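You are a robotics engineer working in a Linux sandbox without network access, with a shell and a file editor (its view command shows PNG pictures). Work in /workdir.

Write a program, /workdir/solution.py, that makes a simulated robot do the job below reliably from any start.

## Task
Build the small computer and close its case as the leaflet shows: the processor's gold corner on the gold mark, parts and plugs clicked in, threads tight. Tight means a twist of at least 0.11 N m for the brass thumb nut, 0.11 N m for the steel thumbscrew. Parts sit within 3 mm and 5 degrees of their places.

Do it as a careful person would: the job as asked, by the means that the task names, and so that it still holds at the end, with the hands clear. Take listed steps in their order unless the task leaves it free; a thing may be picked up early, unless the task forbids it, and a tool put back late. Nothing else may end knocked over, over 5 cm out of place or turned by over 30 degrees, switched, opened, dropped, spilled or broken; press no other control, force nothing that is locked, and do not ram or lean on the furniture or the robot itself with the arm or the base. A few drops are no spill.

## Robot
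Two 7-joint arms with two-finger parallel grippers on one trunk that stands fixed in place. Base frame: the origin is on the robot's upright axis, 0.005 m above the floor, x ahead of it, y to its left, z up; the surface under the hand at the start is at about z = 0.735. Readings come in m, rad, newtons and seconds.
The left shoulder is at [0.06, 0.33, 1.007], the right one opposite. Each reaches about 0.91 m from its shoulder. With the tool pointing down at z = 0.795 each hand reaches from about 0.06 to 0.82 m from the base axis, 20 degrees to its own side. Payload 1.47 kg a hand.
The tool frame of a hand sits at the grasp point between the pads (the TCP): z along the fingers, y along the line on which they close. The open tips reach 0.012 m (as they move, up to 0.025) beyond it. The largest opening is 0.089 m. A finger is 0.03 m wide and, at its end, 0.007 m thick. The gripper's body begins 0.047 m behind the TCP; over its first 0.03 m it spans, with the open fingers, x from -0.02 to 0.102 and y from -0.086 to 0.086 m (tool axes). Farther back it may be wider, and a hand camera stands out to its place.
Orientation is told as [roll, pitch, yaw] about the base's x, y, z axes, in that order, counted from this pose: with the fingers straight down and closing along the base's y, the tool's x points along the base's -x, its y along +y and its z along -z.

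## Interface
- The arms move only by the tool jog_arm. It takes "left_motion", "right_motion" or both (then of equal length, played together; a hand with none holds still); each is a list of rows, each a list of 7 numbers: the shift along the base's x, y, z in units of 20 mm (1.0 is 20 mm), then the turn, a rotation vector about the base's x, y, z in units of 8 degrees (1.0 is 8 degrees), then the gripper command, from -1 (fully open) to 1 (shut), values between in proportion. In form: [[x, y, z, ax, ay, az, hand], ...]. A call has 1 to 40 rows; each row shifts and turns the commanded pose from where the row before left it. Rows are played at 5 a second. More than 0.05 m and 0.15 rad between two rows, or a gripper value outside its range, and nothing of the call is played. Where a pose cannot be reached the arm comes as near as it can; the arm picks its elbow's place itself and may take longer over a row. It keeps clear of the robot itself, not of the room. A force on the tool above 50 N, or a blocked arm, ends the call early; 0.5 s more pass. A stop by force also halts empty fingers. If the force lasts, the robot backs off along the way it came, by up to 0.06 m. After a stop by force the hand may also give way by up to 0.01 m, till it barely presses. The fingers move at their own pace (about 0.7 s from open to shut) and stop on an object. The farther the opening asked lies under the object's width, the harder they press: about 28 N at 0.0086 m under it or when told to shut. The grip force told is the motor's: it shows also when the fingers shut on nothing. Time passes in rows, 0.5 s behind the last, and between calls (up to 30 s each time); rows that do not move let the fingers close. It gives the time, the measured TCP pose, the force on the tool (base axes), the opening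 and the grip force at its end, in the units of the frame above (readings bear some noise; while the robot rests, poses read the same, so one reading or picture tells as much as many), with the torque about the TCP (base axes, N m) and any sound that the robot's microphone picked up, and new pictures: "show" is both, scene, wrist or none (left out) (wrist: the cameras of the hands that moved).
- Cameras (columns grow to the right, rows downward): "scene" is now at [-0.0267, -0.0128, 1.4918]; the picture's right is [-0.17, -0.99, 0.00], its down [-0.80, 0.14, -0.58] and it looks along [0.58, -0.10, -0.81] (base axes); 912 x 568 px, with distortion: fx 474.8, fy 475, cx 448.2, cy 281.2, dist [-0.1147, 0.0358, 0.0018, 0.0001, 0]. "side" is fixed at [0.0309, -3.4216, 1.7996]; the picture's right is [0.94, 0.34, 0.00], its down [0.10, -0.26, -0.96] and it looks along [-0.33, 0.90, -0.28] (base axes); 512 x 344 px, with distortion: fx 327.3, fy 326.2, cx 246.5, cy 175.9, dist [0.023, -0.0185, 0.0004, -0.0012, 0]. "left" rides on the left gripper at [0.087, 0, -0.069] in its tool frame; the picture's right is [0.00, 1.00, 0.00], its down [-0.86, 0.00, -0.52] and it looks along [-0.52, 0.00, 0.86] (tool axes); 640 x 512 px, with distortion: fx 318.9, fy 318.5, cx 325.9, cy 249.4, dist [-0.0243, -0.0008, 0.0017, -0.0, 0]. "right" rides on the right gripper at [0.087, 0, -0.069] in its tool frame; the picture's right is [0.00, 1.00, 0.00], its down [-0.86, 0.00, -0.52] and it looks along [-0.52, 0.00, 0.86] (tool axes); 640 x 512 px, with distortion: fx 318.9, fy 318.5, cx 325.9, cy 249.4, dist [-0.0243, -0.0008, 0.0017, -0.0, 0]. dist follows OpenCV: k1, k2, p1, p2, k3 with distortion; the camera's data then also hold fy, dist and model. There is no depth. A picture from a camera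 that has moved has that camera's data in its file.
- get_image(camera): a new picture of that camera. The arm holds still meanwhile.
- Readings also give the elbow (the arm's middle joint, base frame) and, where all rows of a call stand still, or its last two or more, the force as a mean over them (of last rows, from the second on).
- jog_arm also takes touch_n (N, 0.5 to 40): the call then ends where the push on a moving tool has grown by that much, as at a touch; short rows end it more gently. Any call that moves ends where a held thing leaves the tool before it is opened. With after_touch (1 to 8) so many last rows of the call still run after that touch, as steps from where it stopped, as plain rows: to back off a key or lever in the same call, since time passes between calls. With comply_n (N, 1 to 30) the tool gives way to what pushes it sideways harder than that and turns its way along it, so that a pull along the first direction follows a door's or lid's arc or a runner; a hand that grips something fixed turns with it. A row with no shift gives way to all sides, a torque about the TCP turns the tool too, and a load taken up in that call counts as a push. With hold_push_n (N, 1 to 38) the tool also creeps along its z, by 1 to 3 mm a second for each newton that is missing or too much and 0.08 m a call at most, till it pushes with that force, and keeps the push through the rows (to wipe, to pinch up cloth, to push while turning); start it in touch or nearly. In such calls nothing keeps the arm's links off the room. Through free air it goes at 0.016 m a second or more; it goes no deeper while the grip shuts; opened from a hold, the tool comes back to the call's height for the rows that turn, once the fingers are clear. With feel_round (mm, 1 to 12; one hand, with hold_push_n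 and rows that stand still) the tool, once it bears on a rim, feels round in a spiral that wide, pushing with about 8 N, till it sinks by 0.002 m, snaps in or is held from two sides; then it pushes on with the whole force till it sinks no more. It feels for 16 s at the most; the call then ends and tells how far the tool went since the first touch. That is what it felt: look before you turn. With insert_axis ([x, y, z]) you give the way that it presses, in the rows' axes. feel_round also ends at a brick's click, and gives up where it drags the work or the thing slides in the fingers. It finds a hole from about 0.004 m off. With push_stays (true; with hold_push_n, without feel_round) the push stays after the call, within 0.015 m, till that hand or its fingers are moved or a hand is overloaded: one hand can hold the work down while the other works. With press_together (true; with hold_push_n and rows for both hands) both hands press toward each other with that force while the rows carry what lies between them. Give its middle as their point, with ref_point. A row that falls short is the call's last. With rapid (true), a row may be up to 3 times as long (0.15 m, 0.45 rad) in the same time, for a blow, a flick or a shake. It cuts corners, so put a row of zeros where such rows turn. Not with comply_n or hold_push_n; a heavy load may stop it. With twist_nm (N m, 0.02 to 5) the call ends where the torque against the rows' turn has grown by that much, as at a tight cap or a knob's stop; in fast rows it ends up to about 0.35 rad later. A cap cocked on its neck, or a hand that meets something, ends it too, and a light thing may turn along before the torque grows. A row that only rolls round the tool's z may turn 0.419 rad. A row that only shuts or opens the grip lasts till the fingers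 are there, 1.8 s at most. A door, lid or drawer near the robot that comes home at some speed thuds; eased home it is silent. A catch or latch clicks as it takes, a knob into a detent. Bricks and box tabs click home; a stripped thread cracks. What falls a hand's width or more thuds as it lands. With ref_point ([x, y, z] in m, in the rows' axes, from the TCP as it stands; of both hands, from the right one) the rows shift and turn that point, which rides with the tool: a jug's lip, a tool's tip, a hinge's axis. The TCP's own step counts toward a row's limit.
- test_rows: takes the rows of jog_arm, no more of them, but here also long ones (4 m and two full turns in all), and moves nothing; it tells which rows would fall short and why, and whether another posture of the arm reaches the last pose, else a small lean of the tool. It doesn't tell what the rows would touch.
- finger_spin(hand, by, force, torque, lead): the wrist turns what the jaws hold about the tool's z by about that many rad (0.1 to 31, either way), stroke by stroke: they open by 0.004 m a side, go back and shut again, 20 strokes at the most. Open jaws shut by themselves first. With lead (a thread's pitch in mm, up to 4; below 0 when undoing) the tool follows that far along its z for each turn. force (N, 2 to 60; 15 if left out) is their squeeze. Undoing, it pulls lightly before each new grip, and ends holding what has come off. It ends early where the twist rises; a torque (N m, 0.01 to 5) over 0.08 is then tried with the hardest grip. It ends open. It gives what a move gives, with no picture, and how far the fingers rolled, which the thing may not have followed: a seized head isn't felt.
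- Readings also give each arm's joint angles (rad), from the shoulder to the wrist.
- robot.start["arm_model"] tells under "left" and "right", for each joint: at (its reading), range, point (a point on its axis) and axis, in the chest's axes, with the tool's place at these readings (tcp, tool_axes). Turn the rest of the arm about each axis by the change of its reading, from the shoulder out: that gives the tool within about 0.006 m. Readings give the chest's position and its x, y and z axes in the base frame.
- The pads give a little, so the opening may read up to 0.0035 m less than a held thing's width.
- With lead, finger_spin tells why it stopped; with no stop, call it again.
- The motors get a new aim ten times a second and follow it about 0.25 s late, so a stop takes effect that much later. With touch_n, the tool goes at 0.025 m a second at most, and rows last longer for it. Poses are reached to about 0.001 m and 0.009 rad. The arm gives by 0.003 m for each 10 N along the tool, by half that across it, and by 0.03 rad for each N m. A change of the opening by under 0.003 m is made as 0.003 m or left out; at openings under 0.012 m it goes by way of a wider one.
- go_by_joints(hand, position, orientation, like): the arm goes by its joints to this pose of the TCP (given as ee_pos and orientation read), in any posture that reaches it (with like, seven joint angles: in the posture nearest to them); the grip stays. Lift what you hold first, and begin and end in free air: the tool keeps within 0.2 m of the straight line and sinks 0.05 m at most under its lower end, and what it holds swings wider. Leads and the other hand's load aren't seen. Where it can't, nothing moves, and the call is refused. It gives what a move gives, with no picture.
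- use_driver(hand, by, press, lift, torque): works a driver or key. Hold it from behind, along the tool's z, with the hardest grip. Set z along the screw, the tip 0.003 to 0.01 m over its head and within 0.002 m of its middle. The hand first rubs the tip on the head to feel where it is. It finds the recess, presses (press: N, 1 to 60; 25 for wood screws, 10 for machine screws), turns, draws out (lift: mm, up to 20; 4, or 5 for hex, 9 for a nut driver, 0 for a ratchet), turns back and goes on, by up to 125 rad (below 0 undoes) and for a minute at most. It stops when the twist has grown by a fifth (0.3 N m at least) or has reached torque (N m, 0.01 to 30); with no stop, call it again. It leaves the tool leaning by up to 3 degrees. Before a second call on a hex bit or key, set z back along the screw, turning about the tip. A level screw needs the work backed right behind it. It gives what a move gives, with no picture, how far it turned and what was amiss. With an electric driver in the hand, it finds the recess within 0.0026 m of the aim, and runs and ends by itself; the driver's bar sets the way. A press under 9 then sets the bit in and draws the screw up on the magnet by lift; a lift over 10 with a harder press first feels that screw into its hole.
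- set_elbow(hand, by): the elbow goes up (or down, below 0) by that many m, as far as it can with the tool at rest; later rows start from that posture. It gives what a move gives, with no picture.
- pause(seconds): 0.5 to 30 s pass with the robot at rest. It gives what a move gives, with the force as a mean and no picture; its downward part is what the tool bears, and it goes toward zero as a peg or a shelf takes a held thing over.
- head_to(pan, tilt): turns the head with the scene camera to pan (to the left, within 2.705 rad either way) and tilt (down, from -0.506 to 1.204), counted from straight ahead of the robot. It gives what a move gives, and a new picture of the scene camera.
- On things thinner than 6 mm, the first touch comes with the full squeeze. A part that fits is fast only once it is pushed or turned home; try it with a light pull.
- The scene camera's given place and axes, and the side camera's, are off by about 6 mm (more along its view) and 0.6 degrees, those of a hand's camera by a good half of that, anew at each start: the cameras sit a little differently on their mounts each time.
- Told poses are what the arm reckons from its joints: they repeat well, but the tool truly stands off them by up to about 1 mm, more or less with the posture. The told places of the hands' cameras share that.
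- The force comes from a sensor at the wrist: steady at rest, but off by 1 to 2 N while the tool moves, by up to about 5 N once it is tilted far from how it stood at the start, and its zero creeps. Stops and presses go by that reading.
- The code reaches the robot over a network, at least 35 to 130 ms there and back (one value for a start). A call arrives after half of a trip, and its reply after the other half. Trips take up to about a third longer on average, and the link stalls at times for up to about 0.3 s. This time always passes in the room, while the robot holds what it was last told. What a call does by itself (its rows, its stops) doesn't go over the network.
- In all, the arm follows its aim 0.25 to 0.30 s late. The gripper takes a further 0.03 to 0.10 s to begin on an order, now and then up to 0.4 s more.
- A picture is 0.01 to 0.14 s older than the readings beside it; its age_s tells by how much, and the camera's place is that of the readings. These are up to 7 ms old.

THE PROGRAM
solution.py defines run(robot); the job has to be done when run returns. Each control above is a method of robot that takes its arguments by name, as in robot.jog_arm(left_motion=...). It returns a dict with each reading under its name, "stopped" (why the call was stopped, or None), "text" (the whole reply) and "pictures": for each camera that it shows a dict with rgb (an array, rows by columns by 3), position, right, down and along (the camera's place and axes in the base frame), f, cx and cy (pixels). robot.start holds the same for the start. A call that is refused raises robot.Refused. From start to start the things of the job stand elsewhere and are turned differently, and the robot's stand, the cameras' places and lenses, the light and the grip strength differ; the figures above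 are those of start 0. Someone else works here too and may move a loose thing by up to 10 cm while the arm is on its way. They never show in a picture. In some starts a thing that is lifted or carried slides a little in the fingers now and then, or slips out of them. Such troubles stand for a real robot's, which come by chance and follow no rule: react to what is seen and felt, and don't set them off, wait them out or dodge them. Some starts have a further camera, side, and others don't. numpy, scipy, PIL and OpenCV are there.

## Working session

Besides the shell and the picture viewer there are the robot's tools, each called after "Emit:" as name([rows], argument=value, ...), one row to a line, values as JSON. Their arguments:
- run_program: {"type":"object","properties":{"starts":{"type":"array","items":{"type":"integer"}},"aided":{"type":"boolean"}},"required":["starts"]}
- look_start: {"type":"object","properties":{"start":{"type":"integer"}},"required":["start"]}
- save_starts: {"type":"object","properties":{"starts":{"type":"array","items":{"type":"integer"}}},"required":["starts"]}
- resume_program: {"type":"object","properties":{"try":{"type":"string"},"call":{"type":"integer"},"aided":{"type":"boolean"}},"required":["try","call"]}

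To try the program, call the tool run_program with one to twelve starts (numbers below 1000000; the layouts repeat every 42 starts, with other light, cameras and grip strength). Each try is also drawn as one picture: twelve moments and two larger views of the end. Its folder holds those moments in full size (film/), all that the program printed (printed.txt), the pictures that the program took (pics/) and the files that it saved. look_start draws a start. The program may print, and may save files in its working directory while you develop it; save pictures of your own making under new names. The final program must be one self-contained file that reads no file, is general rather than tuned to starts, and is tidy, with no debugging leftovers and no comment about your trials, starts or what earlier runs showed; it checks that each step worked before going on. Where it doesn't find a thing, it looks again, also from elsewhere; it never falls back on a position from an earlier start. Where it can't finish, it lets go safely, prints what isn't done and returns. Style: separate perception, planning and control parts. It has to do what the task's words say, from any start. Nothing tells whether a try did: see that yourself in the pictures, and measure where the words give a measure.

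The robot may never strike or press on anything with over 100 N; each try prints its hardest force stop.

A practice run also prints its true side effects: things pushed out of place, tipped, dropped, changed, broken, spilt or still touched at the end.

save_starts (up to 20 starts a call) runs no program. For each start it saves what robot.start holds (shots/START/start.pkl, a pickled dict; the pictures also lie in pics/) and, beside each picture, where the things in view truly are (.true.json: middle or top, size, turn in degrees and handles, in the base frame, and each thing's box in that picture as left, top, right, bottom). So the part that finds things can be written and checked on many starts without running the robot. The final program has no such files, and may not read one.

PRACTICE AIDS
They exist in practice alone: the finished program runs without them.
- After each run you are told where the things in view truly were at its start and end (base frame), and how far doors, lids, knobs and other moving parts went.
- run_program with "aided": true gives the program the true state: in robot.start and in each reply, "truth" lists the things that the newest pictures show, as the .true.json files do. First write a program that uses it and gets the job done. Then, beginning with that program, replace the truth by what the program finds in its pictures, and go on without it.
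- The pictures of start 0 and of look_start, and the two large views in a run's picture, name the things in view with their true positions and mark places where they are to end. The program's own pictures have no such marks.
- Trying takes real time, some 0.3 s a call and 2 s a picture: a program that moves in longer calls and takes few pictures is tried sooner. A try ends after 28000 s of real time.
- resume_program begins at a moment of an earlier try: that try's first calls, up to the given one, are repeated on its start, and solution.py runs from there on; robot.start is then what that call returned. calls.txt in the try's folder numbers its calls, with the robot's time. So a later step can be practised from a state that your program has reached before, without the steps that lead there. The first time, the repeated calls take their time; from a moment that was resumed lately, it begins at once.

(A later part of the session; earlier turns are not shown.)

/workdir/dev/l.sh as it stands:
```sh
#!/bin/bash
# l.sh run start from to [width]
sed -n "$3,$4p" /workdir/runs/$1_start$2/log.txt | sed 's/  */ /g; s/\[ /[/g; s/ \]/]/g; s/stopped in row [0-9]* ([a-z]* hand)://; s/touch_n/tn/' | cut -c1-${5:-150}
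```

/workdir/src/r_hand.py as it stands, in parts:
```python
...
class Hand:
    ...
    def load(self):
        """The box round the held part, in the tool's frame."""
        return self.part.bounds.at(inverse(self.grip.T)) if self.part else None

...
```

View /tmp/m.png

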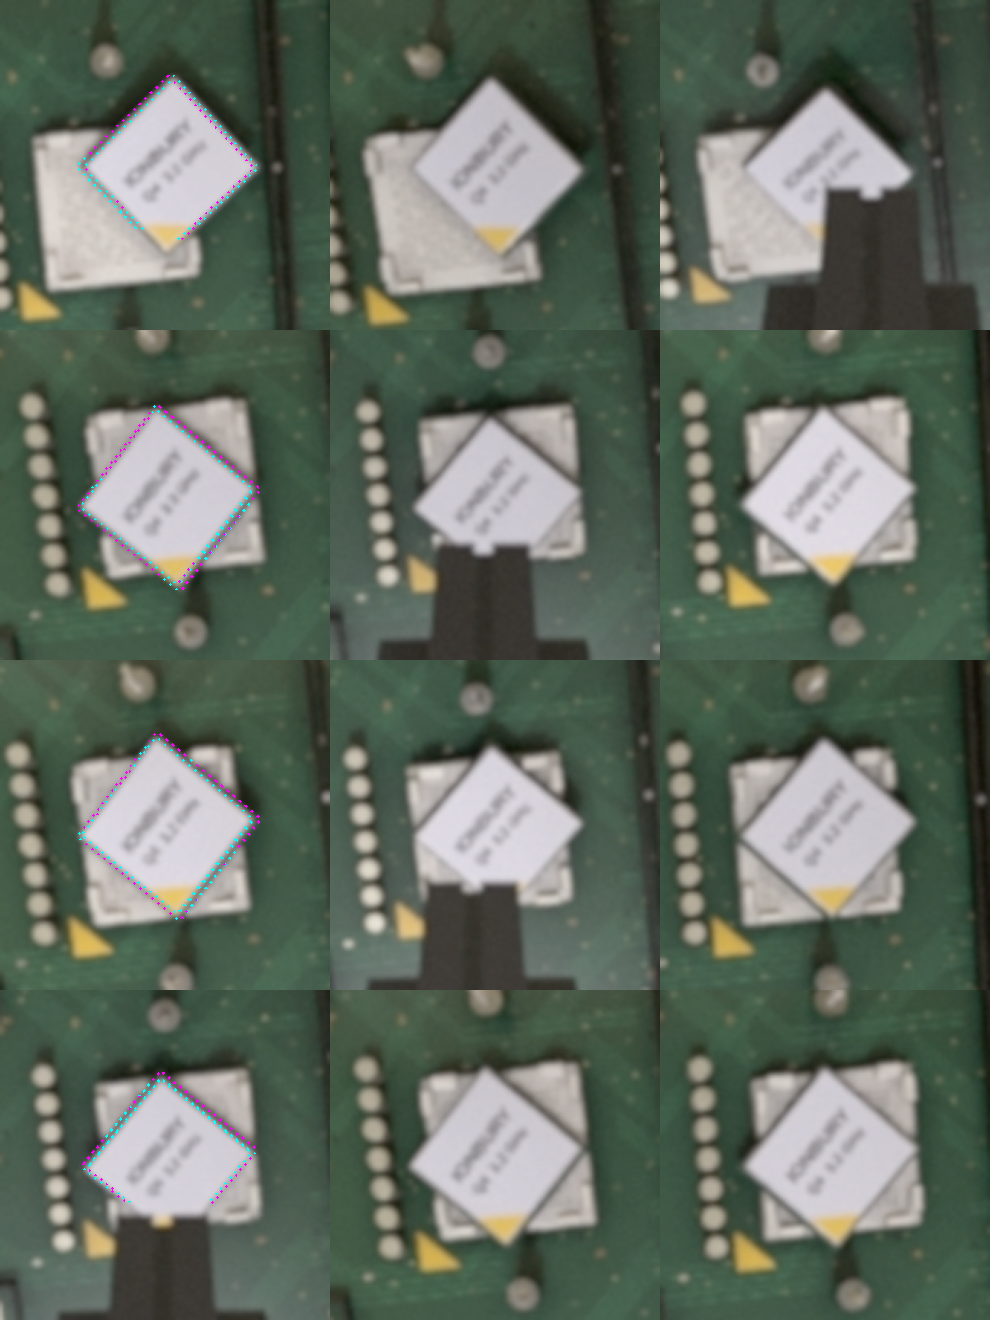

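```bash
cd /workdir; cat src/c1_shapes.py src/c2_parts.py
```

```text
def spot(x, y, z, diameter, colour=BLACK):
    """A hole or print on a level face."""
    return rod(x, y, (z, z + 0.05), diameter, colour, hard=False)


def case_shape():
    """The open case with its board: x toward the rear wall, y to the left, z up from the bench."""
    frame = (box(235, (-171.4, 172.4), (0, 5), DARK, sharp=False) + box((115, 116.5), (-169, 170), (5, 122), GREY)
             + box((-113, -111), (-168.3, 169.5), (5, 28), GREY) + box((-111, 115), (167.5, 169.5), (5, 28), GREY)
             + box((-111, 115), (-168.3, -166.3), (5, 28), GREY) + box((-10, 115), (-162.8, -82.2), (5, 45.3), STEEL)
             + well(span(98.3, 26), span(28, 61), (46, 74), 1.8, BLACK))
    for x, y in SCREW_PLACES:
        frame += box((96, 115), span(y, 16), (111, 122), GREY) + spot(x, y, 122, 4.6)
    for x, y in BAY_PLACES:
        frame += well(span(x, 8.6), span(y, 71.6), (5, 48), 1.7, ZINC)
    for x in (53.3, -21.2):
        frame += box(span(x, 12), (-81.5, -68.5), (5, 25.4), BLACK, sharp=False)
    for y in (146.5, 106.5):
        frame += box((106, 115), span(y, 15), (16, 24), GREY)
    board = box((-102, 110), (-61, 164.8), (14.4, BOARD_TOP), BOARD_GREEN) + box(span(-3, 48), span(54, 48), (16, 21.7), WHITE)
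    for k, side in itertools.product(range(4), (-1, 1)):
        board += moved(shift_mm(-3, 54) @ turn(Z * k * np.pi / 2), box((20.6, 23.8), span(side * 16.5, 7), (21.7, 24.9), WHITE))
    for x, y in STUD_PLACES:
        board += rod(x, y, (16, 28), 9, STEEL) + rod(x, y, (28, 40.6), 4, STEEL)
    for x in np.linspace(-28, 26, 7):
        board += rod(x, 94, (16, 23.4), 6.1, STEEL)
    for y in (2, -22):
        board += box(span(-3, 138.4), span(y, 6.5), (16, 22), BLACK)
        board += box(span(-70, 8), span(y, 6.4), (22, 33.3), WHITE) + box(span(64, 8), span(y, 6.4), (22, 33.3), WHITE)
    for y, top in (((50, 68), 42.5), ((28, 44), 33.4), ((6, 22), 44.3), ((-32, -2), 29.3)):
        board += box((86, 115), y, (16, top), STEEL)
    board += (well(span(-60, 32.8), span(130, 32.8), (16, 20.3), 1.9, BLACK) + box(span(-60, 22), span(130, 22), (16, 17), STEEL)
              + well(span(-85.8, 3.8), span(77, 20.8), (16, 23.7), 1.6, BLACK)
              + well(span(22, 50.8), span(-49, 9.8), (16, 23.4), 1.7, WHITE) + well(span(-60, 14.6), span(-50, 5.4), (16, 23), 1.5, RED)
              + well(span(60, 36.4), span(151, 3), (16, 24.3), 2.2, WHITE) + well(span(60, 22.4), span(111, 3), (16, 24.3), 2.2, WHITE))
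    return Shape.of(frame, board)


def tray_shape():
    """The tray, from the middle of the processor's stand; its block has holes for nuts and screws."""
    return Shape.of(box(44, (-277, 33), (0, 4), GREY), box(30, (-272, -97), (4, TRAY_TOP), GREY), box(29, 29, (4, 16), GREY),
                    well(span(0, 4), span(-57, 21), (4, 13.5), 2.8, GREY),
                    *(spot(0, y, TRAY_TOP, 9) for y in NUT_HOLES), *(spot(0, y, TRAY_TOP, 4.2) for y in SCREW_HOLES))


def card_rack_shape():
    solids = box(152, (-92, 86), (0, 4), GREY)
    for y in (63, 25):
        solids += box(100, span(y, 8), (4, 9), GREY, sharp=False)
    for y in (-14, -60):
        solids += box((-54, 48), span(y, 8), (4, 13), GREY, sharp=False) + box((-54, -45), span(y, 8), (4, 25), GREY, sharp=False)
    return Shape.of(solids)


def card_shape(colour, port_colour, tab):
    return Shape.of(box((-51.5, 50.6), 1.6, (8.5, 64.3), colour), box(span(-2, tab), 1.6, (0, 8.5), BRASS, sharp=False),
                    box((50.6, 51.6), (-16, 2), (8, 76), STEEL), box((32.6, 50.6), (-13.8, -0.8), (16, 56), port_colour),
                    box(span(-13.5, 16.2), (-2.3, -0.8), span(38, 16), BLACK))


def fan_shape():
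    """The case fan, upright, with the struts of its hub toward +x."""
    face = spot(0, 0, 12.5, 56.6, (40, 65, 100)) + rod(0, 0, (12.5, 12.6), 25.2, WHITE, hard=False)
    for x, y in itertools.product((-25, 25), repeat=2):
        face += spot(x, y, 12.5, 4.1, DARK)
    struts = box(57, 3.4, (12.5, 12.6), WHITE, hard=False) + box(3.4, 57, (12.5, 12.6), WHITE, hard=False)
    return Shape.of(box(25, 60, (0, 60), WHITE), moved(shift_mm(z=30) @ turn(Y * np.pi / 2), face + struts),
                    moved(shift_mm(z=30) @ turn(Y * -np.pi / 2), face))


def hood_shape():
    vents = [spot(x, y, 118.3, 5.3) for x in np.linspace(-64, 44, 13) for y in np.linspace(88, 142, 7)]
    handle = (70, 68, 62)
    return Shape.of(box(236, 346, (0, 118.3), DARK), box(span(-10, 17.4), 109, (140, 151.5), handle),
                    *(box(span(-10, 17.4), span(y, 11), (118.3, 140), handle) for y in (-49, 49)), *vents)


STUD_PLACES, SCREW_PLACES = ((41, 54), (-47, 54)), ((104, 80), (104, -79))
BAY_PLACES = ((-32.2, -123), (-62.2, -123), (-92.2, -123))
BOARD_TOP, TRAY_TOP, NUT_HOLES, SCREW_HOLES = 16, 17, (-117, -162), (-207, -252)

CASE, TRAY, CARD_RACK, HOOD, FAN = case_shape(), tray_shape(), card_rack_shape(), hood_shape(), fan_shape()
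CASE_BULK = Shape.of(box(235, 345, (0, 50), GREY), box((83, 117), 340, (0, 122), GREY), box((-40, 83), (-165, -50), (0, 85), GREY))
BENCH = Shape.of(box((0, 710), (-1247, 0), (-30, 0), BENCH_BLUE))
WALLS = Shape.of(box(4000, (22, 500), (-700, 1500), WHITE), box((720, 1200), 4000, (-700, 1500), WHITE))
TRUNK = Shape.of(box((-100, 200), 940, (700, 745), DARK), box((-160, 0), 150, (700, 1560), DARK))
LEAFLET = Shape.of(moved(turn(Y * 30 * DEG), box((0, 2), 420, (0, 297), WHITE)),
                   *(box((x, 150), 420, (0, 1.7 * x), GREY, sharp=False) for x in (25, 60, 100)))
FLOOR = Shape.of(box(9000, 9000, (-20, 0), (150, 140, 115), sharp=False))
DISK_RACK = Shape.of(box(116, 90, (0, 4), GREY), *(well(span(x, 8), span(0, 71.2), (4, 29.4), 2.7, GREY) for x in (-40, 0, 40)))
PROCESSOR = Shape.of(box(40, 40, (0, 1.9), CARD_GREEN), box(37, 37, (1.9, 4.8), (185, 182, 185)))
COOLER = Shape.of(box(58, 57, (3, 25.5), ZINC), box(58, 58, (25.5, 39.8), BLACK), box(36, 36, (0, 3), ORANGE, sharp=False),
                  box(106, 16, (1.5, 3.2), STEEL), spot(44, 0, 3.2, 5), spot(-44, 0, 3.2, 5), spot(0, 0, 39.8, 22, DARK))
HEAT_SINK = Shape.of(box(32, 32, (0, 4), COPPER), *(box(32, span(y, 1.4), (4, 19.7), COPPER) for y in np.linspace(-15.3, 15.3, 8)))
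NUT = Shape.of(rod(0, 0, (0, 38.6), 8, BRASS), rod(0, 0, (38.6, 48.8), 18, BRASS))
SCREW = Shape.of(rod(0, 0, (0, 8.3), 3.5, NICKEL), rod(0, 0, (8.3, 12), 10.5, NICKEL), rod(0, 0, (12, 22), 18, NICKEL))
CELL = Shape.of(moved(shift_mm(z=10) @ turn(Y * np.pi / 2), rod(0, 0, 3.2, 20, STEEL)))
MEMORY = Shape.of(box(133, 1.4, (0, 31.5), BOARD_GREEN), box(124, 6.8, (8, 34), BLUE))
SOUND_CARD, NETWORK_CARD = card_shape((140, 35, 35), BLACK, 21), card_shape(CARD_GREEN, STEEL, 35)
DISK = Shape.of(box(7, 70, (0, 100), DARK), box(7.1, 60, (27, 95.5), (175, 172, 165), hard=False))
POWER_PLUG = Shape.of(box(50, 9.2, (0, 7.2), BLACK), box(52, 10.6, (7.2, 29.3), DARK), rod(0, 0, (29.3, 37), 6.8, DARK))
DATA_PLUG = Shape.of(box(14, 4.9, (0, 7.2), BLACK), box(15.7, 7.6, (7.2, 29.3), RED), rod(0, 0, (29.3, 34.5), 6, RED))
@dataclass(eq=False)
class Grip:
    """A pose of the tool in a part's frame, the part's width between the pads, and the side that the tool slants in from."""
    T: np.ndarray
    width: float
    cost: float = 0.0
    slant: tuple = (0, 0, 0)

    def backed(self, distance):
        return shift(*distance * unit(self.slant - self.T[:3, 2])) @ self.T


@dataclass(eq=False)
class Thing:
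    name: str
    shape: Shape
    tilts: tuple = ((0, 0),)     # for each face that it can lie on: the degrees by which it is tipped about x, then y
    twins: tuple = (np.eye(4),)  # the turns that leave it looking the same
    T: np.ndarray = None

    def __post_init__(self):
        self.bounds = self.shape.bounds()
        self.middle, self.size = self.bounds.centre[0], self.bounds.radius[0]
        self.rests = [self.tipped(*tilt) for tilt in self.tilts]
        self.misses = []  # the poses at which the fingers did not get hold of it

    @property
    def placed(self):
        return self.shape.at(self.T)

    @property
    def centre(self):
        return apply(self.T, self.middle)

    def tipped(self, about_x, about_y):
        """The pose in which it touches a level, with its middle over the origin."""
        T = turn(Y * about_y * DEG) @ turn(X * about_x * DEG) @ shift(*-self.middle)
        return shift(z=-self.shape.at(T).corners()[:, 2].min()) @ T

    def slant(self, T, poses):
        """By how much a pose is tipped against the nearest of some others."""
        return np.arccos(min(1, np.max(np.array(poses)[:, 2, :3] @ np.array(self.twins)[:, :3, :3] @ T[2, :3])))

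    def leanings(self):
        """A spread of the poses that it can take only by leaning on something."""
        poses = list(self.rests)
        for T in itertools.starmap(self.tipped, itertools.product(range(0, 180, 10), range(0, 360, 10))):
            if self.slant(T, poses) > 26 * DEG:
                poses.append(T)
        return poses[len(self.rests):]


@dataclass(eq=False)
class Part(Thing):
    seat: np.ndarray = None      # where it belongs, in the case's frame
    depth: float = 0.0           # how far above its seat it meets the rim
    drop: float = 0.0            # how far above its seat the fingers may have to let it go
    rest: float = 0.0            # how far above its seat it rests until it is clicked in or screwed down
    most: float = 42             # the hardest push that is tried for its click, in newtons
    pitch: float = 0.0           # of its thread, in mm
    grips: tuple = ()            # grips that can seat it
    spare_grips: tuple = ()      # grips that can only lift it
    presses: tuple = ()          # ways of setting the finger tips on its top
    home: tuple = None           # the name of the thing that holds it, and its pose there
    origin: tuple = None         # the home that it was taken from, and may have slipped back into
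    berth: np.ndarray = None     # for a plug on its lead: where it can lie, in the case's frame
    meeting: np.ndarray = None   # for a plug: where it changes hands, in the case's frame
    detour: tuple = None         # for a plug: by how many mm its way bends, to clear the case and keep the lead slack
    astray: bool = False         # whether it has left the place where it was last seen
    strayed: bool = False        # whether it has lain loose, so that only its markings tell its way round
    engaged: bool = False        # whether it was found to be on its thread already
    seated: bool = False

    @property
    def clicks(self):
        return self.rest > 0 and not self.pitch


def pinch(tips, along, closing, width, cost=0.0, slant=(0, 0, 0)):
    """The two grips, one for each side of the camera, that put the finger tips at a point (mm)."""
    tcp = np.array(tips) * MM - along * tip_reach(width * MM)
    return [Grip(facing(along, side * np.cross(closing, along), tcp), width * MM, cost, slant) for side in (1, -1)]


def top_pinch(tips, closing, width, slant=(0, 0, 0)):
    """Grips from straight above, and leaning ones that let the arm reach further."""
    ways = [(-Z, 0)] + [(unit(side * np.cross(closing, Z) - Z), 0.4) for side in (-0.4, 0.4)]
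    return [grip for along, cost in ways for grip in pinch(tips + (8 + 3 * cost) * Z + 8 * along, along, closing, width, cost, slant)]


def turns(count, axis=Z, height=0):
    return [shift_mm(z=height) @ turn(axis * 2 * np.pi * k / count) @ shift_mm(z=-height) for k in range(count)]


def plug(name, shape, socket, berth, meeting, detour, grips, spare_grips):
    """A plug that lies on the power supply; the places are in mm."""
    berth = shift_mm(*berth) @ turn(X * -90 * DEG)
    return Part(name, shape, ((90, 0), (-90, 0)), seat=shift_mm(*socket, 17.3), depth=9.4 * MM, rest=3.7 * MM,
                grips=grips, spare_grips=spare_grips, home=("case", berth), berth=berth,
                meeting=shift_mm(*meeting) @ turn(X * -55 * DEG), detour=detour)


FAN_TURNS = [face @ side for face in turns(2) for side in turns(4, X, 30)]
CELL_TURNS = [face @ side for face in turns(2) for side in turns(12, X, 10)]


def parts_in_order():
    """The parts in the order of the leaflet."""
    upright, overturned, on_sides = (0, 0), (180, 0), ((90, 0), (-90, 0))
    processor = Part("processor", PROCESSOR, (upright, overturned), seat=shift_mm(-2.8, 54, 21.7), depth=3.2 * MM, drop=2.4 * MM,
                     grips=[grip for z, cost in ((2, 0), (3.6, 4)) for closing in (Y, X) for grip in pinch((0, 0, z), -Z, closing, 38, cost)],
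                     home=("tray", shift_mm(z=16)))
    cooler = Part("cooler", COOLER, (upright, overturned, (90, 0)), seat=shift_mm(-3, 53.8, 27), depth=12.2 * MM, twins=turns(2),
                  grips=top_pinch(24 * Z, Y, 58) + pinch((0, 0, 24), -Z, X, 58, 0.3))
    nuts = [Part(f"{name} thumb nut", NUT, ((0, 82.7), overturned), seat=shift_mm(x, y, 29.7), depth=10.9 * MM, rest=5 * MM, pitch=0.7,
                 twins=turns(12), grips=pinch((0, 0, 39.5), -Z, Y, 18) + pinch((6.5, 0, 43), -bearing(180, 15), Y, 18, 1),
                 spare_grips=pinch((3, 0, 18), X, Y, 8) + pinch((2.5, 0, 2), bearing(0, 97.3), Y, 8, 0.3) + pinch((5, 0, 52), X, Y, 18, 0.3))
            for name, (x, y) in zip(("rear", "front"), STUD_PLACES)]
    cell = Part("clock cell", CELL, ((0, 90),), seat=shift_mm(-86, 77, 15.5), depth=8.2 * MM, rest=3.5 * MM, most=27, twins=turns(2),
                grips=pinch((0, 0, 11.5), -Z, X, 3.2) + pinch((0, 0, 15), -Z, X, 3.2, 1),
                spare_grips=pinch((1.6, 0, -2), X, Y, 20, 1), home=("tray", shift_mm(0, -57, 4)))
    sink = Part("heat sink", HEAT_SINK, (upright, overturned, (90, 0), (0, 90)), seat=shift_mm(-60, 130, 17), depth=3.3 * MM, rest=1.5 * MM,
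                twins=turns(2), presses=pinch((0, 0, 19.7), -Z, X, 0),
                grips=[grip for aside in (0, 12) for way in (Y, X) for grip in pinch(8 * Z + aside * np.cross(way, Z), -Z, way, 32, aside / 6)])
    memory = [Part(f"{name} memory module", MEMORY, (*on_sides, overturned), seat=shift_mm(-2.7, y + 0.5, 15.3), depth=18.2 * MM, rest=3.7 * MM,
                   grips=top_pinch(19 * Z, Y, 6.8), presses=pinch((0, 0, 34), -Z, X, 0) + pinch((0, 0, 34), -Z, Y, 0),
                   home=("card holder", shift_mm(0, place, 4.5)))
              for name, y, place in (("left", 2, 25), ("right", -22, 63))]
    cards = [Part(name, shape, ((90, -8.7), (-90, -0.7), (0, 90)), seat=shift_mm(62, y, 16), depth=8.3 * MM, rest=1.5 * MM,
                  grips=[grip for x, z, lean in ((-2, 48, 0), (0, 49, 14), (2, 50, 25))
                         for grip in pinch((x, 0, z), -bearing(180, lean), Y, 1.6, lean / 10)],
                  spare_grips=pinch((-30, 0, 30), X, Y, 1.6, 0.5),
                  presses=pinch((-2, 0, 64.3), -Z, X, 0), home=("card holder", shift_mm(0, place, 4.5)))
             for name, shape, y, place in (("sound card", SOUND_CARD, 111, -60), ("network card", NETWORK_CARD, 151, -14))]
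    fan = Part("case fan", FAN, ((0, -90), upright), seat=shift_mm(99, 28, 50), depth=24 * MM, rest=1.5 * MM,
               grips=[grip for x, z, lean in ((-13, 45, 5), (-11, 43, 17), (-9, 42, 30))
                      for grip in pinch((x, 0, z), -bearing(180, lean), Y, 60, lean / 60)],
               spare_grips=[Grip(way @ grip.T, grip.width) for way in FAN_TURNS for grip in pinch((-2, 0, 24), -X, Y, 60)],
               presses=pinch((-4, 0, 60), -Z, Y, 0) + pinch((-3, 0, 61), -bearing(180, 10), X, 0))
    plugs = [plug("data plug", DATA_PLUG, (-60, -50), (6.5, -159, 49.3), (-54, -115, 67), (12, 0, 1),
                  top_pinch((-10, 0, 19), Y, 8.3, -0.7 * X), pinch((0, 2.2, 0), Y, X, 15.7) + pinch((0, -0.8, 2), Y, X, 15.7, 4)),
             plug("power plug", POWER_PLUG, (22.2, -48.6), (57, -159, 50.7), (20, -115, 62), (2, 0, 7),
                  top_pinch((-4, 0, 14), Y, 10.6, -0.7 * X),
                  pinch((31, 3.3, 14.6), Y, Z, 29.3) + pinch((33, 1.8, 14.6), unit(Y + 0.14 * X), Z, 29.3, 2.5))]
    disks = [Part(f"{name} disk", DISK, ((0, 90),), seat=shift_mm(x, y, 11.8), depth=36.2 * MM, rest=1.5 * MM, twins=turns(2),
                  grips=top_pinch(78 * Z, X, 7), presses=pinch((0, 0, 100), -Z, Y, 0), home=("disk holder", shift_mm(place, 0, 5)))
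             for name, (x, y), place in zip(("rear", "middle", "front"), BAY_PLACES, (-40, 0, 40))]
    hood = Part("hood", HOOD, seat=shift_mm(0, 0.5, 5), depth=118 * MM, grips=top_pinch((-10, 0, 128), X, 17.4))
    screws = [Part(f"{name} thumbscrew", SCREW, ((0, 90), (0, 59), overturned), seat=shift_mm(x, y, 115), depth=8.3 * MM, rest=3.9 * MM,
                   pitch=0.8, twins=turns(12),
                   grips=[grip for x, z, lean, cost in ((0, 13.5, 0, 0), (0, 17.3, 0, 0.2), (0, 18.5, 0, 0.8), (6.5, 18, 26, 1), (6.5, 20.5, 26, 1.5))
                          for grip in pinch((x, 0, z), -bearing(180, lean), Y, 18, cost)],
                   spare_grips=pinch((6, 0, 0.3), X, Y, 18) + pinch((4, 0, 26), X, Y, 18) + pinch((0, 0, 7), Z, Y, 3.5)
                   + pinch((4, 0, -8.7), X, Y, 3.5) + pinch((10, 0, 20), bearing(0, 121), Y, 18))
              for name, (x, y) in zip(("left", "right"), SCREW_PLACES)]
    return [processor, cooler, *nuts, cell, sink, *memory, *cards, fan, *plugs, *disks, hood, *screws]
```

```bash
cd /workdir; dev/l.sh 022 45 186 198 200 | cut -c1-150;  dev/l.sh 022 45 230 242 200 | cut -c1-150; dev/l.sh 022 45 264 274 200 | cut -c1-150; cat src/c0_gripper.py; python3 -c "
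import pickle;print(pickle.load(open('runs/022_start45/cal.pkl','rb'))[1])"
```

```text
 pick left 5 cost 4.88 width 38.0 open 55.9 [476.4 89.4 797.3 -179.5 0.3 50.9]
 #143 t=262.4 L jog p [486.5 92.1 958.] err [0.1 -0.6 0.2] F [0.7 -0.5 0.1] w 56.0 
 #144 t=263.8 L go_ p [476.6 88.9 851.8] err [-0.3 -0.5 -0.5] F [0.8 0. 0.6] w 56.0 
 follow processor near 0.51 far 0.51 c 0.94 n 238 moved [0.43 0.29 0.77 -0.23 -0.08 -0.5]
 #146 t=264.7 L jog p [477.1 89.5 833.7] err [0. -0.4 0.6] F [0.6 0. 0.6] w 56.0 
 #147 t=267.3 L jog {'tn': 6} p [476.8 90. 797.7] err [0. 0.2 -0.4] F [0.4 -0.3 0.5] w 56.0 
 #148 t=268.7 L jog p [476.8 90. 798.3] err [0. 0.2 0.2] F [0.3 -0.3 1.1] w 0.0 
 #149 t=269.9 L jog p [477. 90.1 798.2] err [0.2 0.3 0.1] F [0.5 -0.1 0.5] w 55.6 
 #150 t=270.9 L jog {'tn': 6} p [477. 90.2 796.1] err [0.2 0.4 0.] F [0.6 -0.2 0.5] w 55.6 
 #151 t=272.1 L jog p [477.7 89.6 798.4] err [0.9 -0.2 2.3] F [-0.3 1.3 5.] w 0.0 
 #152 t=273.9 L jog p [477.8 89.7 798.5] err [1. -0.1 2.4] F [0.4 -0.2 0.4] w 55.6 
 #153 t=276.9 L jog {'tn': 7} p [477.5 89.5 851.1] err [0.3 -0.4 0.] F [0.3 -0.1 0.3] w 55.6 
FAILED <run_path>.Failed: the fingers missed it
 #189 t=333.6 L go_ p [399.8 340.4 1130.] err [-0.2 0.4 -0.] F [0.8 -0.1 0.4] w 0.0 
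 #190 t=335.5 R go_ p [479.2 87. 920.6] err [-0.2 1.3 -0.7] F [-0.1 0.1 0.2] w 40.4 
 #191 t=336.5 R go_ p [478.8 86.5 850.8] err [-0.6 0.7 -0.5] F [0.3 -0.6 0.4] w 40.4 
 follow processor near 0.73 far 0.73 c 0.84 n 237 moved [-0.39 0.34 0.95 0.18 0.65 0.01]
 #193 t=338.2 R jog p [480.9 85.7 833.2] err [0.6 -0. 0.9] F [-0.1 0.2 0.3] w 40.4 
 #194 t=340.8 R jog {'tn': 6} p [481.6 86.2 797.7] err [0.5 0.7 0.4] F [-0.1 -0.2 0.1] w 40.4 
 #195 t=342.0 R jog p [481.5 86.1 798.6] err [0.4 0.6 1.3] F [-0.5 1. 2.1] w 0.0 
 #196 t=343.2 R jog p [481.6 86.2 797.7] err [0.5 0.7 0.4] F [1.2 -0.2 1.9] w 41.2 
 #197 t=344.2 R jog {'tn': 6} p [481.4 86.5 797.3] err [0.2 1.1 2.] F [-0.2 -0.5 3.6] w 41.2 
 #198 t=345.4 R jog p [480.4 88.3 798.5] err [-0.8 2.9 3.2] F [-1.3 1. 5.4] w 0.0 
 #199 t=347.0 R jog p [479.9 88.2 798.7] err [-1.3 2.8 3.4] F [0.3 -0.4 1.1] w 40.8 
 #200 t=350.0 R jog {'tn': 7} p [479.9 86.7 850.4] err [-0. 0.9 0.1] F [-0.1 0.1 0.2] w 40.8 
FAILED <run_path>.Failed: the fingers missed it
 settle processor 0.54 0.54 [0.01 -0.01 -0.01 0. -0. -0.01] [0.03 -0.02 0.05 -0.08 -0.06 -0.]
 orient processor [0. 0. 6.98 0.]
 nudge left [477.3 90.6 797.1 180. 0. -129.3] [-28.5 -34.83 0.]
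 #226 t=389.9 L go_ p [539.9 0.3 1016.6] err [0.4 0.2 0.3] F [0.2 -0.2 0.4] w 0.0 
 #227 t=392.1 L go_ p [477.1 91. 847.4] err [-0.2 0.4 0.3] F [0.3 -0.6 0.2] w 0.0 
 #228 t=393.1 L jog p [477.3 90.6 816.6] err [-0. 0. -0.5] F [0.7 -0.2 0.2] w 0.0 
 #229 t=396.1 L jog {'tn': 2.5} p [477.4 90.4 798.2] err [0.1 -0.2 7.1] F [0.3 0.2 0.6] w 0.0  TOUCH 
 #230 t=397.3 L jog p [477.1 90.7 798.1] err [0.9 -0.5 2.4] F [0.4 -0.8 4.7] w 0.0 
 #231 t=398.8 L jog {'tn': 8} p [471.2 83.9 798.5] err [23.5 27.5 2.8] F [0.2 -0.8 2.3] w 0.0  TOUCH 
 #232 t=401.8 L jog {'tn': 7} p [471.2 85. 850.9] err [0. 1.1 -2.6] F [0.2 -0.4 0.] w 0.0 
FAILED <run_path>.Failed: the fingers have no room to take the processor
BLACK, DARK, GREY, STEEL, WHITE = (22, 22, 22), (48, 48, 50), (135, 138, 148), (150, 150, 145), (215, 212, 200)
BOARD_GREEN, CARD_GREEN, RED, BLUE = (25, 70, 38), (30, 100, 50), (175, 35, 32), (45, 90, 175)
BRASS, ORANGE, BENCH_BLUE, ZINC = (175, 130, 45), (180, 100, 40), (125, 170, 205), (105, 108, 105)

NICKEL, COPPER = (150, 142, 125), (105, 60, 20)
WIDEST = 0.0888
CAMERA_ON_TOOL = facing((-0.517, 0, 0.856), Y, (0.087, 0, -0.069))


def strut(a, b, thickness, width):
    """A link of the gripper between two points (y, z) in mm."""
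    a, b = np.array(a), np.array(b)
    link = box(width, np.linalg.norm(b - a) + 0.8 * thickness, thickness, DARK, sharp=False)
    return moved(shift_mm(0, *(a + b) / 2) @ turn(X * np.arctan2(*(b - a)[::-1])), link)


def tip_reach(opening):
    """How far the finger tips stand beyond the TCP: they swing on links 55 mm long."""
    return np.sqrt(0.055 ** 2 - (opening / 2 - 0.009) ** 2) - 0.0299


@functools.lru_cache(200)
def gripper_shape(opening):
    """The hand in its tool frame; the two pads come first."""
    h, t = opening / 2 / MM, tip_reach(opening) / MM
    pivot, knuckle, elbow = (h + 9.5, t - 45), (h + 26, t - 60), (48 + h - h * h / 170, -42 - 0.2 * h - h * h / 125)
    finger = (box(31, (h, h + 6.8), (t - 39, t), DARK, sharp=False)
              + box(17, (h + 6, h + 13), (t - 42, t - 6), DARK, sharp=False)
              + strut(pivot, knuckle, 14, 17) + strut(knuckle, elbow, 12, 14) + strut(pivot, (20, -76), 13, 27))
    body = (box((-24, 31), 102, (-77, -48), WHITE, sharp=False) + box(98, 106, (-150, -77), WHITE, sharp=False)
            + rod(0, 0, (-250, -150), 90, WHITE, sharp=False))
    camera = box(29, 30, 29, DARK, sharp=False) + box((-70, 0), 14, 14, DARK, sharp=False)
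    fingers = [solid for pair in zip(finger, moved(turn(Z * np.pi), finger)) for solid in pair]
    return Shape.of(fingers, body, moved(shift_mm(94, 0, -82) @ turn(Y * -31 * DEG), camera))
[[ 9.94366268e-01 -1.05998496e-01  2.11583302e-04  4.87933135e-01]
 [ 1.05998559e-01  9.94366234e-01 -3.12956444e-04  3.42340467e-02]
 [-1.77218379e-04  3.33620856e-04  9.99999929e-01  7.47070318e-01]
 [ 0.00000000e+00  0.00000000e+00  0.00000000e+00  1.00000000e+00]]
```

```bash
cd /workdir; cat src/n_grasps.py
```

```text
APPROACH = 0.055
HOVER = 0.008
HAND_OVER_COST, SET_ASIDE_COST = 3.0, 11.0
CRAMPED_COST, DESPERATE_COST = 9.0, 15.0
STROKE = 1.6  # rad of one turning stroke on a thread
HOOD_LIFT, HOOD_TURNING_PLACE = 0.14, (0.56, -0.33)
GIVING_SLACK, TAKING_SLACK = 0.012, 0.018


@dataclass(eq=False)
class Stance:
    """How a hand stands to a part, and the opening that leaves its fingers room there."""
    hand: "Hand"
    grip: Grip
    twin: np.ndarray
    opening: float
    cost: float
    later: list = ()

    def tool(self, part_pose, back=0.0):
        return part_pose @ self.twin @ self.grip.backed(back)


def cheapest(stances):
    return min((stance for stance in stances if np.isfinite(stance.cost)), key=lambda stance: stance.cost, default=None)


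def backward(T, distance):
    return T @ shift(z=-distance)


def upward(T, distance):
    return shift(z=1.3 * distance) @ T


def finger_room(poses, width, scenery):
    """The opening for a grip that passes through some tool poses, and a cost that grows as the room shrinks."""
    scenery = scenery[np.linalg.norm(scenery.centre - poses[0][:3, 3], axis=1) < scenery.radius + 0.3]

    def free(opening, nudge=np.eye(4)):
        return all(gripper_shape(min(opening, WIDEST)).at(nudge @ T).clearance(scenery, 0.002) > 0.2 * MM for T in poses)

    slacks = list(itertools.takewhile(lambda slack: free(width + slack), np.array((0, 3, 5, 8, 12, 18, 26)) * MM))
    if len(slacks) < 2:
        return WIDEST, np.inf
    sideways = unit(np.cross(poses[0][:3, 1], Z))
    blocked = sum(not free(width + slacks[-1] / 2, shift(*sideways * step * MM)) for step in (-4, -1.5, 1.5, 4))
    return min(width + min(slacks[-1], MM + 0.65 * slacks[-1]), WIDEST), 0.15 * (7 - len(slacks)) ** 2 + 0.5 * blocked ** 2


def waists(part):
    """Places where a part as it lies has two opposite faces side by side: the middle, the way across and the width."""
    shape, up, found = part.shape[part.shape.hard], part.T[2, :3], {}
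    for i in np.argsort(-np.prod(shape.half, 1))[:3]:
        R, half, centre = shape.R[i], shape.half[i], shape.centre[i]
        closings = list(R.T)
        if shape.round[i]:
            level = unit(np.cross(R[:, 2], up + 0.01 * R[:, 0]))
            closings[:2] = axis_rotations(R[:, 2], np.array((0, -12, 12, -24, 24, -60, 60, 90)) * DEG) @ level
        top, along = centre + up * (0.999 - shape[[i]].cast(centre + up, -up[None])[0]), R[:, half.argmax()] * half.max()
        places = [centre, top] + [centre + share * along for share in (-0.7, 0.7) if half.max() > 0.012]
        for closing, place in itertools.product((way for way in closings if abs(way @ up) < 0.55), places):
            (near, _, facing_near), (far, _, facing_far) = (shape.cast(place + side * closing, -side * closing[None]) for side in (1, -1))
            if min(facing_near[0] @ closing, -facing_far[0] @ closing) > 0.98 and 2 - near[0] - far[0] < WIDEST - 0.01:
                middle = place + closing * (far - near) / 2
                found[tuple(np.r_[middle * 400, np.abs(closing) * 20, closing @ up * 20].round())] = middle, closing, 2 - near[0] - far[0]
    return found.values()


def loose_grips(part, scenery):
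    """Grips from above that have room on a part as it lies, with the deepest bite for each way of standing to it."""
    up = part.T[2, :3]
    scenery = scenery[np.linalg.norm(scenery.centre - part.T[:3, 3], axis=1) < scenery.radius + 0.25].at(inverse(part.T))
    for (middle, closing, width), lean, aside in itertools.product(waists(part), (0, -0.25, 0.25, -0.45, 0.45, -0.65, 0.65), (0, -12, 12)):
        along = unit(closing * (closing @ up) - up + lean * np.cross(closing, up))
        lever = np.linalg.norm(np.cross(middle - part.middle, up))
        for bite in (14, 8, 4, 2.5, 1.5):
            tips = middle / MM + bite * along + aside * np.cross(closing, along)
            grips = [grip for grip in pinch(tips, along, closing, round(width / MM, 1), 3 / min(bite, 15 - abs(aside)) + 30 * lever + abs(lean))
                     if all(gripper_shape(grip.width + slack).at(grip.T).clearance(scenery, 0.002) > 0.2 * MM for slack in (3 * MM, 0))]
            if grips and gripper_shape(grips[0].width + 1.5 * MM).at(grips[0].T).clearance(part.shape, 0.002) > 0.5 * MM:
                yield from grips
                break


@functools.lru_cache(200)
def second_grips(part, grip):
    """The grips that have room on a part beside a first one: each with its twin, its opening and a cost for little room."""
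    def swept(width, slack):
        opened = gripper_shape(min(width + slack, WIDEST))
        return Shape.join([gripper_shape(width), opened, opened.at(shift(z=-0.025))])

    holding, found = swept(grip.width, GIVING_SLACK).at(grip.T), []
    for new in (*part.grips, *part.spare_grips):
        taking = swept(new.width, TAKING_SLACK).at(new.T)
        for twin in (twin for twin in part.twins if (twin @ new.T)[:3, 2] @ grip.T[:3, 2] < 0.3):
            room = taking.at(twin).clearance(holding, 0.005)
            if room > -0.5 * MM:
                found.append((new, twin, min(new.width + TAKING_SLACK, WIDEST), 4 * max(0, 1.5 - room / MM) - 50 * room))
    return found


class Planner:
    """Chooses grips, viewpoints and routes for the hands as they stand in the scene."""

    def __init__(self, scene, hands):
        self.scene, self.hands = scene, hands
        self.failures = []  # the hands and tool poses at which a step went wrong
        self.parked = {hand: Reach(hand.kinematics, scene.obstacles()).posture([self.parking(hand)])[0] for hand in hands}

    @staticmethod
    def parking(hand):
        return facing(-Z, X, (0.4, 0.34 if hand.side == "left" else -0.43, 1.13))

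    def partner(self, hand):
        return self.hands[hand is self.hands[0]]

    def blame(self, hand, T):
        """A cost that makes a hand stand otherwise where a step has gone wrong before."""
        return sum(1 + (gap(T, tool)[1] < 0.1) for other, tool in self.failures if other is hand and gap(T, tool)[0] < 0.12)

    def reach(self, hand, partner_joints=None, without=None, hands_meet=False, load=None):
        partner = self.partner(hand)
        places, radii = Reach(partner.kinematics, None, load=partner.load).balls(partner.joints if partner_joints is None else partner_joints)
        count = len(partner.kinematics.ball_radii if hands_meet else radii)
        return Reach(hand.kinematics, self.scene.obstacles(hand.part, without), (places[:, :count], radii[:count]), load or hand.load)

    def route(self, hand, poses):
        """Postures that lead to above the first pose, in a posture that suits them all; None if there are none."""
        reach = self.reach(hand, hands_meet=bool(self.partner(hand).part))
        joints, cost = reach.posture([reach.above(poses[0]), *poses], hand.joints)
        return self.reach(hand).route(hand.joints, joints, hand.trail) if np.isfinite(cost) else None

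    def is_free(self, part):
        """Whether a part can be swung about with the arm."""
        return part.meeting is None and part is not self.scene.hood and not part.engaged

    def carrying(self, part, start, end):
        """The poses through which a plug or the hood is carried straight; none for parts that swing with the arm."""
        if part.meeting is not None:
            return [shift(*self.scene.case.T[:3, :3] @ part.detour * MM) @ halfway(start, end), end]
        if part is not self.scene.hood:
            return []
        height, yaw = self.scene.level + HOOD_LIFT, wrap(yaw_of(end) - yaw_of(start))
        turning = [flat_pose(*HOOD_TURNING_PLACE, height, yaw_of(start) + angle) for angle in np.linspace(0, yaw, 6)]
        nearer = shift(*self.scene.case.T[:3, 0] * min(0, 0.62 - start[0, 3])) @ start
        return [shift(z=0.04) @ start] + [shift(z=height - T[2, 3]) @ T for T in (nearer, *turning, end)] + [end]

    def stances(self, part, part_pose, hand, grip, way_out, carried=(), twins=None):
        """A stance for each twin of a part at a pose; `way_out` gives the tool's pose before or after."""
        scenery = self.scene.finger_obstacles(part)
        load = None if grip in part.presses else part.bounds.at(inverse(grip.T))
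        reach = self.reach(hand, self.parked[self.partner(hand)], part, load=load)
        for twin in twins or part.twins:
            T, *later = (pose @ twin @ grip.T for pose in (part_pose, *carried))
            if T[2, 2] < -0.3:
                opening, cost = finger_room([T, way_out(T, 0.02), way_out(T, APPROACH), *later], grip.width, scenery)
                if np.isfinite(cost):
                    cost += reach.posture([reach.above(way_out(T, APPROACH)), T, *later])[1]
                    yield Stance(hand, grip, twin, opening, cost + self.blame(hand, T) + 0.1 * grip.cost, later)

    def seating(self, part, hand, grip):
        """The best stance for setting a part into its seat with a grip."""
        if part.pitch and (grip.T[2, 2] > -0.87 or abs(grip.T[2, 1]) > 0.1):
            return None
        seat = self.scene.case.T @ shift(z=part.drop) @ part.seat
        further = [seat @ turn(-Z * STROKE * share) for share in (0.5, 1) if part.pitch]
        if part.meeting is not None and not hand.part:
            further = self.carrying(part, seat, self.scene.case.T @ part.meeting)
        return cheapest(self.stances(part, seat, hand, grip, upward, further))

    def pressing(self, part):
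        """The best stance for pressing on the top of a part that rests in its seat."""
        return cheapest(stance for hand, grip in itertools.product(self.hands, part.presses)
                        for stance in self.stances(part, self.scene.case.T @ part.seat, hand, grip, upward))

    def can_lay(self, hand, T):
        """Whether the hand can bring its part to a pose from above."""
        return bool(cheapest(self.stances(hand.part, shift(z=0.002) @ T, hand, hand.grip, upward, twins=hand.part.twins[:1])))

    def free_place(self, hand):
        """A pose at which the held part touches the bench in a free place, or None. It is turned otherwise after each failure."""
        part, scene = hand.part, self.scene
        spots = apply(scene.case.T, [(x, y, 0.02) for x in np.arange(-0.17, 0.16, 0.03) for y in np.arange(-0.5, 0.52, 0.03)])
        room = scene.scenery(part, scene.bench).distance(spots) - part.size
        attitude = hand.aim if hand.aim[2, 2] < -0.7 else facing(-Z, X)
        for spot in spots[np.argsort(0.05 * np.linalg.norm(spots - hand.aim[:3, 3], axis=1) - np.minimum(room, 0.06))[:40]]:
            for way in turns(4):
                lying = pose((turn(Z * len(self.failures)) @ way @ attitude)[:3, :3], spot) @ inverse(hand.grip.T)
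                lowest = Shape.join([part.shape, gripper_shape(hand.grip.width).at(hand.grip.T)]).at(lying).corners()[:, 2].min()
                lying = shift(z=scene.level - lowest) @ lying
                if self.can_lay(hand, lying):
                    return lying
        return None

    def takings(self, part, giver, grip, costs):
        """The stances in which the other hand can take a part from a grip, with the costs from there on."""
        taker = self.partner(giver)
        if part.meeting is not None and giver.side == "left":
            return []
        return [Stance(taker, new, twin, opening, HAND_OVER_COST + new.cost + costs[taker, new] + cost)
                for new, twin, opening, cost in second_grips(part, grip) if np.isfinite(costs[taker, new])]

    def costs_to_seat(self, part):
        """For each hand and grip, the cost of getting the part seated from there, by hand-overs if need be."""
        costs = {}
        for hand, grip in itertools.product(self.hands, (*part.grips, *part.spare_grips)):
            seating = self.seating(part, hand, grip) if grip in part.grips else None
            costs[hand, grip] = seating.cost if seating else np.inf
        for _ in range(2 if part.spare_grips else 0):
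            costs = {key: min([cost, *(stance.cost for stance in self.takings(part, *key, costs))]) for key, cost in costs.items()}
        return costs

    def picking(self, part, costs):
        """The stance in which to pick a part up: with its own grips if they have room, else with any that has."""
        def rated(hand, grip, onward, twins):
            for stance in self.stances(part, part.T, hand, grip, backward, carried, twins):
                stance.cost += grip.cost + onward + 3 * abs(stance.tool(part.T)[2, 1])
                yield stance

        carried = self.carrying(part, part.T, self.scene.case.T @ (part.seat if part.meeting is None else part.meeting))
        twins = CELL_TURNS if part.shape is CELL and not part.home else part.twins
        best = cheapest(stance for key, cost in costs.items() if np.isfinite(cost) for stance in rated(*key, cost, twins))
        if part is self.scene.hood or best and best.cost < (SET_ASIDE_COST + 2 if carried else CRAMPED_COST - 1):
            return best
        scenery = self.scene.finger_obstacles(part)
        grips = sorted(loose_grips(part, scenery), key=lambda grip: grip.cost + finger_room([part.T @ grip.T], grip.width, scenery)[1])
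        loose = (stance for grip in grips for hand in self.hands for stance in rated(hand, grip, 1, part.twins[:1]) if np.isfinite(stance.cost))
        for count, stance in enumerate(itertools.islice(loose, 720 // len(part.twins))):
            if not best or stance.cost < best.cost:
                ways = [self.seating(part, stance.hand, stance.grip), *self.takings(part, stance.hand, stance.grip, costs)]
                stance.cost += min([SET_ASIDE_COST - 1, *(way.cost for way in ways if way)])
                best = cheapest([stance, best or stance])
            if count > 60 and best.cost < CRAMPED_COST:
                break
        return best

    def dragging(self, part):
        """The stance for dragging a part by its top, a little way to where it has more room."""
        scene, placed = self.scene, part.placed
        scenery, points = scene.scenery(part, scene.bench), placed.inner_points(100)[0]
        length = max(part.T[:3, :3].T * part.bounds.half.T * (1, 1, 0), key=np.linalg.norm)
        overlap = min(0, placed.clearance(scenery)) - 2.5 * MM

        def is_open(step):
            return (scene.bench.placed.distance(np.r_[(part.centre + 2 * step)[:2], scene.level]) < MM
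                    and all(placed.at(shift(*share * step)).clearance(scenery) > overlap for share in (0.25, 0.5, 0.75, 1)))

        steps = [distance * way[:3, :3] @ unit(length) for distance in (0.045, 0.02) for way in turns(16)]
        steps.sort(key=lambda step: -np.minimum(scenery.distance(points + step + 0.012 * Z), 0.04).mean())
        places = [part.centre + share * length for share in (0, -0.5, 0.5)]
        tops = [place + Z * (1 - min(2, *placed.cast(place + Z, -Z[None])[0])) for place in places]
        for step, top in itertools.product(filter(is_open, steps), (top for top in tops if top[2] > scene.level)):
            frame = inverse(part.T) @ facing(Z, step, top)
            grips = [Grip(frame @ grip.T, 0, 10 * grip.cost) for closing in (X, Y) for grip in top_pinch(0 * Z, closing, 0)]
            stance = cheapest(stance for hand, grip in itertools.product(self.hands, grips)
                              for stance in self.stances(part, part.T, hand, grip, backward, [shift(*step) @ part.T], part.twins[:1]))
            if stance:
                return stance
        return None

    def picking_cost(self, part, hood_pose):
        """What it would cost to pick a part up and seat it if the hood stood at that pose."""
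        hood = self.scene.hood
        hood.T, actual = hood_pose, hood.T
        stance, hood.T = self.picking(part, self.costs_to_seat(part)), actual
        return stance.cost if stance else np.inf

    def hood_removal(self):
        """The stance for taking the hood to a free place well to the right of the case."""
        hood, scenery = self.scene.hood, self.scene.scenery(self.scene.hood, self.scene.bench)
        places = [self.scene.case.T @ flat_pose(x, y, 0, yaw * DEG)
                  for x, y, yaw in itertools.product((0, 0.05, -0.05, 0.1, 0.16), (-0.43, -0.47, -0.39), (-90, 90))]
        free = [shift(z=0.012) @ T for T in places if HOOD[:1].at(T).clearance(scenery) > 0.015]
        return cheapest(stance for T in free[:6] for grip in hood.grips
                        for stance in self.stances(hood, hood.T, self.hands[1], grip, backward, self.carrying(hood, hood.T, T)))

    def way_up(self, hand):
        """The pose above a hand at which it is clear of everything: drawn toward the shoulder if it is out of reach."""
        reach, inward = self.reach(hand), unit((hand.kinematics.shoulder - hand.aim[:3, 3]) * (1, 1, 0))
        poses = (reach.above(shift(*inward * distance) @ hand.aim) for distance in (0, 0.015, 0.03, 0.06))
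        return next((T for T in poses if len(hand.kinematics.postures(T))), hand.aim)

    def meeting_poses(self, giver, taken, reach):
        """Poses in free air at which the held part could pass to a second tool pose in its frame, each with a cost."""
        given = giver.grip.T
        spread = facing(unit(given[:3, 2] - taken[:3, 2]), given[:3, 2] + taken[:3, 2] + 0.01 * given[:3, 0], giver.part.middle)
        toward_taker = facing(-Y if giver.side == "left" else Y, -Z) @ inverse(spread)
        rolls = (0, -35, 35) if given[:3, 2] @ taken[:3, 2] > -0.9 else (0, -90, 90, 180)
        for (y, cost), yaw, roll in itertools.product(((0.2, 0), (0.08, 0.3)), (0, -35, 35), rolls):
            T = shift(*apply(self.scene.case.T, (-0.05, y, 0.06))) @ turn(Z * yaw * DEG) @ turn(Y * roll * DEG) @ toward_taker
            T = max((reach.above(T @ tool) @ inverse(tool) for tool in (given, taken)), key=lambda raised: raised[2, 3])
            yield T, cost + 4 * (T[2, 3] - self.scene.level)

    def meeting(self, giver, taking):
        """The pose at which a part is best handed over, and its cost."""
        part, taken, case = giver.part, taking.tool(np.eye(4)), self.scene.case.T
        alone, best = Reach(giver.kinematics, self.scene.obstacles(part), load=giver.load), (None, np.inf)
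        for T, surcharge in self.meeting_poses(giver, taken, alone) if part.meeting is None else [(case @ part.meeting, 0)]:
            joints, cost = alone.posture([T @ giver.grip.T, backward(T @ giver.grip.T, APPROACH)], giver.joints)
            cost += surcharge + self.blame(giver, T @ giver.grip.T) + self.blame(taking.hand, T @ taken)
            if cost < best[1]:
                beside, before = self.reach(taking.hand, joints, part, hands_meet=True), backward(T @ taken, 2 * APPROACH)
                way = [beside.above(before), before, *(later @ taken for later in (T, *self.carrying(part, T, case @ part.seat)))]
                best = min(best, (T, cost + beside.posture(way)[1]), key=lambda option: option[1])
        return best

    def route_to_see(self, hand, target, sights):
        """A route to the first of some sights of a target (direction, distance, camera sides) that the hand can get to."""
        partner = self.partner(hand)
        raised = Reach(partner.kinematics, self.scene.obstacles()).posture([shift(z=0.04) @ partner.aim], partner.joints, 20)[0]
        reach = self.reach(hand, None if raised is None else np.array([partner.joints, raised]))
        for direction, distance, sides in sights:
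            poses = [T for T in (tool_to_see(target, direction, distance, side) for side in sides) if reach.hand_room(T) > 0.022]
            joints, cost, T = min(((*reach.posture([T], hand.joints), T) for T in poses), key=lambda option: option[1], default=(0, np.inf, 0))
            if cost < 1.3 and reach.room(joints).min() > 0.018:
                route = reach.route(hand.joints, joints, hand.trail, roundabout=False)
                if route:
                    return route
        return []

    def route_to_watch(self, holder):
        """A route to where the other hand's camera best tells where a held part is."""
        part, hand = holder.part, self.partner(holder)
        foot = part.T @ shift(z=part.depth / 2)
        scenery = Shape.join([self.scene.scenery(part), gripper_shape(holder.width).at(holder.T)])
        target, nearest = apply(part.T, part.middle * (1, 1, 0.5)), 0.19 + part.size

        def information(camera):
            edges = Edges(View.imagined(camera), part.placed, scenery, 3 + 30 * part.size)
            J = edges.jacobian(foot) * np.repeat((MM, DEG), 3) * edges.weight[:, None]
            return J.T @ J

        def doubt(direction):
            variances = np.diag(np.linalg.inv(known + information(facing(-direction, Z, target + direction * nearest))))
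            crossing = max(0, (unit(holder.kinematics.shoulder - target) - unit(hand.kinematics.shoulder - target)) @ direction)
            return variances @ (1, 1, 0.3, 0.1, 0.1, 0) * (1 + 6 * crossing)

        known = information(holder.T @ CAMERA_ON_TOOL) + np.eye(6)
        directions = [bearing(azimuth, tilt) for azimuth in range(0, 360, 30) for tilt in (40, 58)]
        sights = [(value * (nearest + further) ** 2, direction, nearest + further)
                  for direction, value in zip(directions, map(doubt, directions)) for further in (0, 0.04, 0.09)]
        return self.route_to_see(hand, target, [(direction, distance, [side * unit(np.cross(Z, direction)) - Z for side in (0, -1, 1, -9, 9)])
                                                for _, direction, distance in sorted(sights, key=lambda sight: sight[0])])
```

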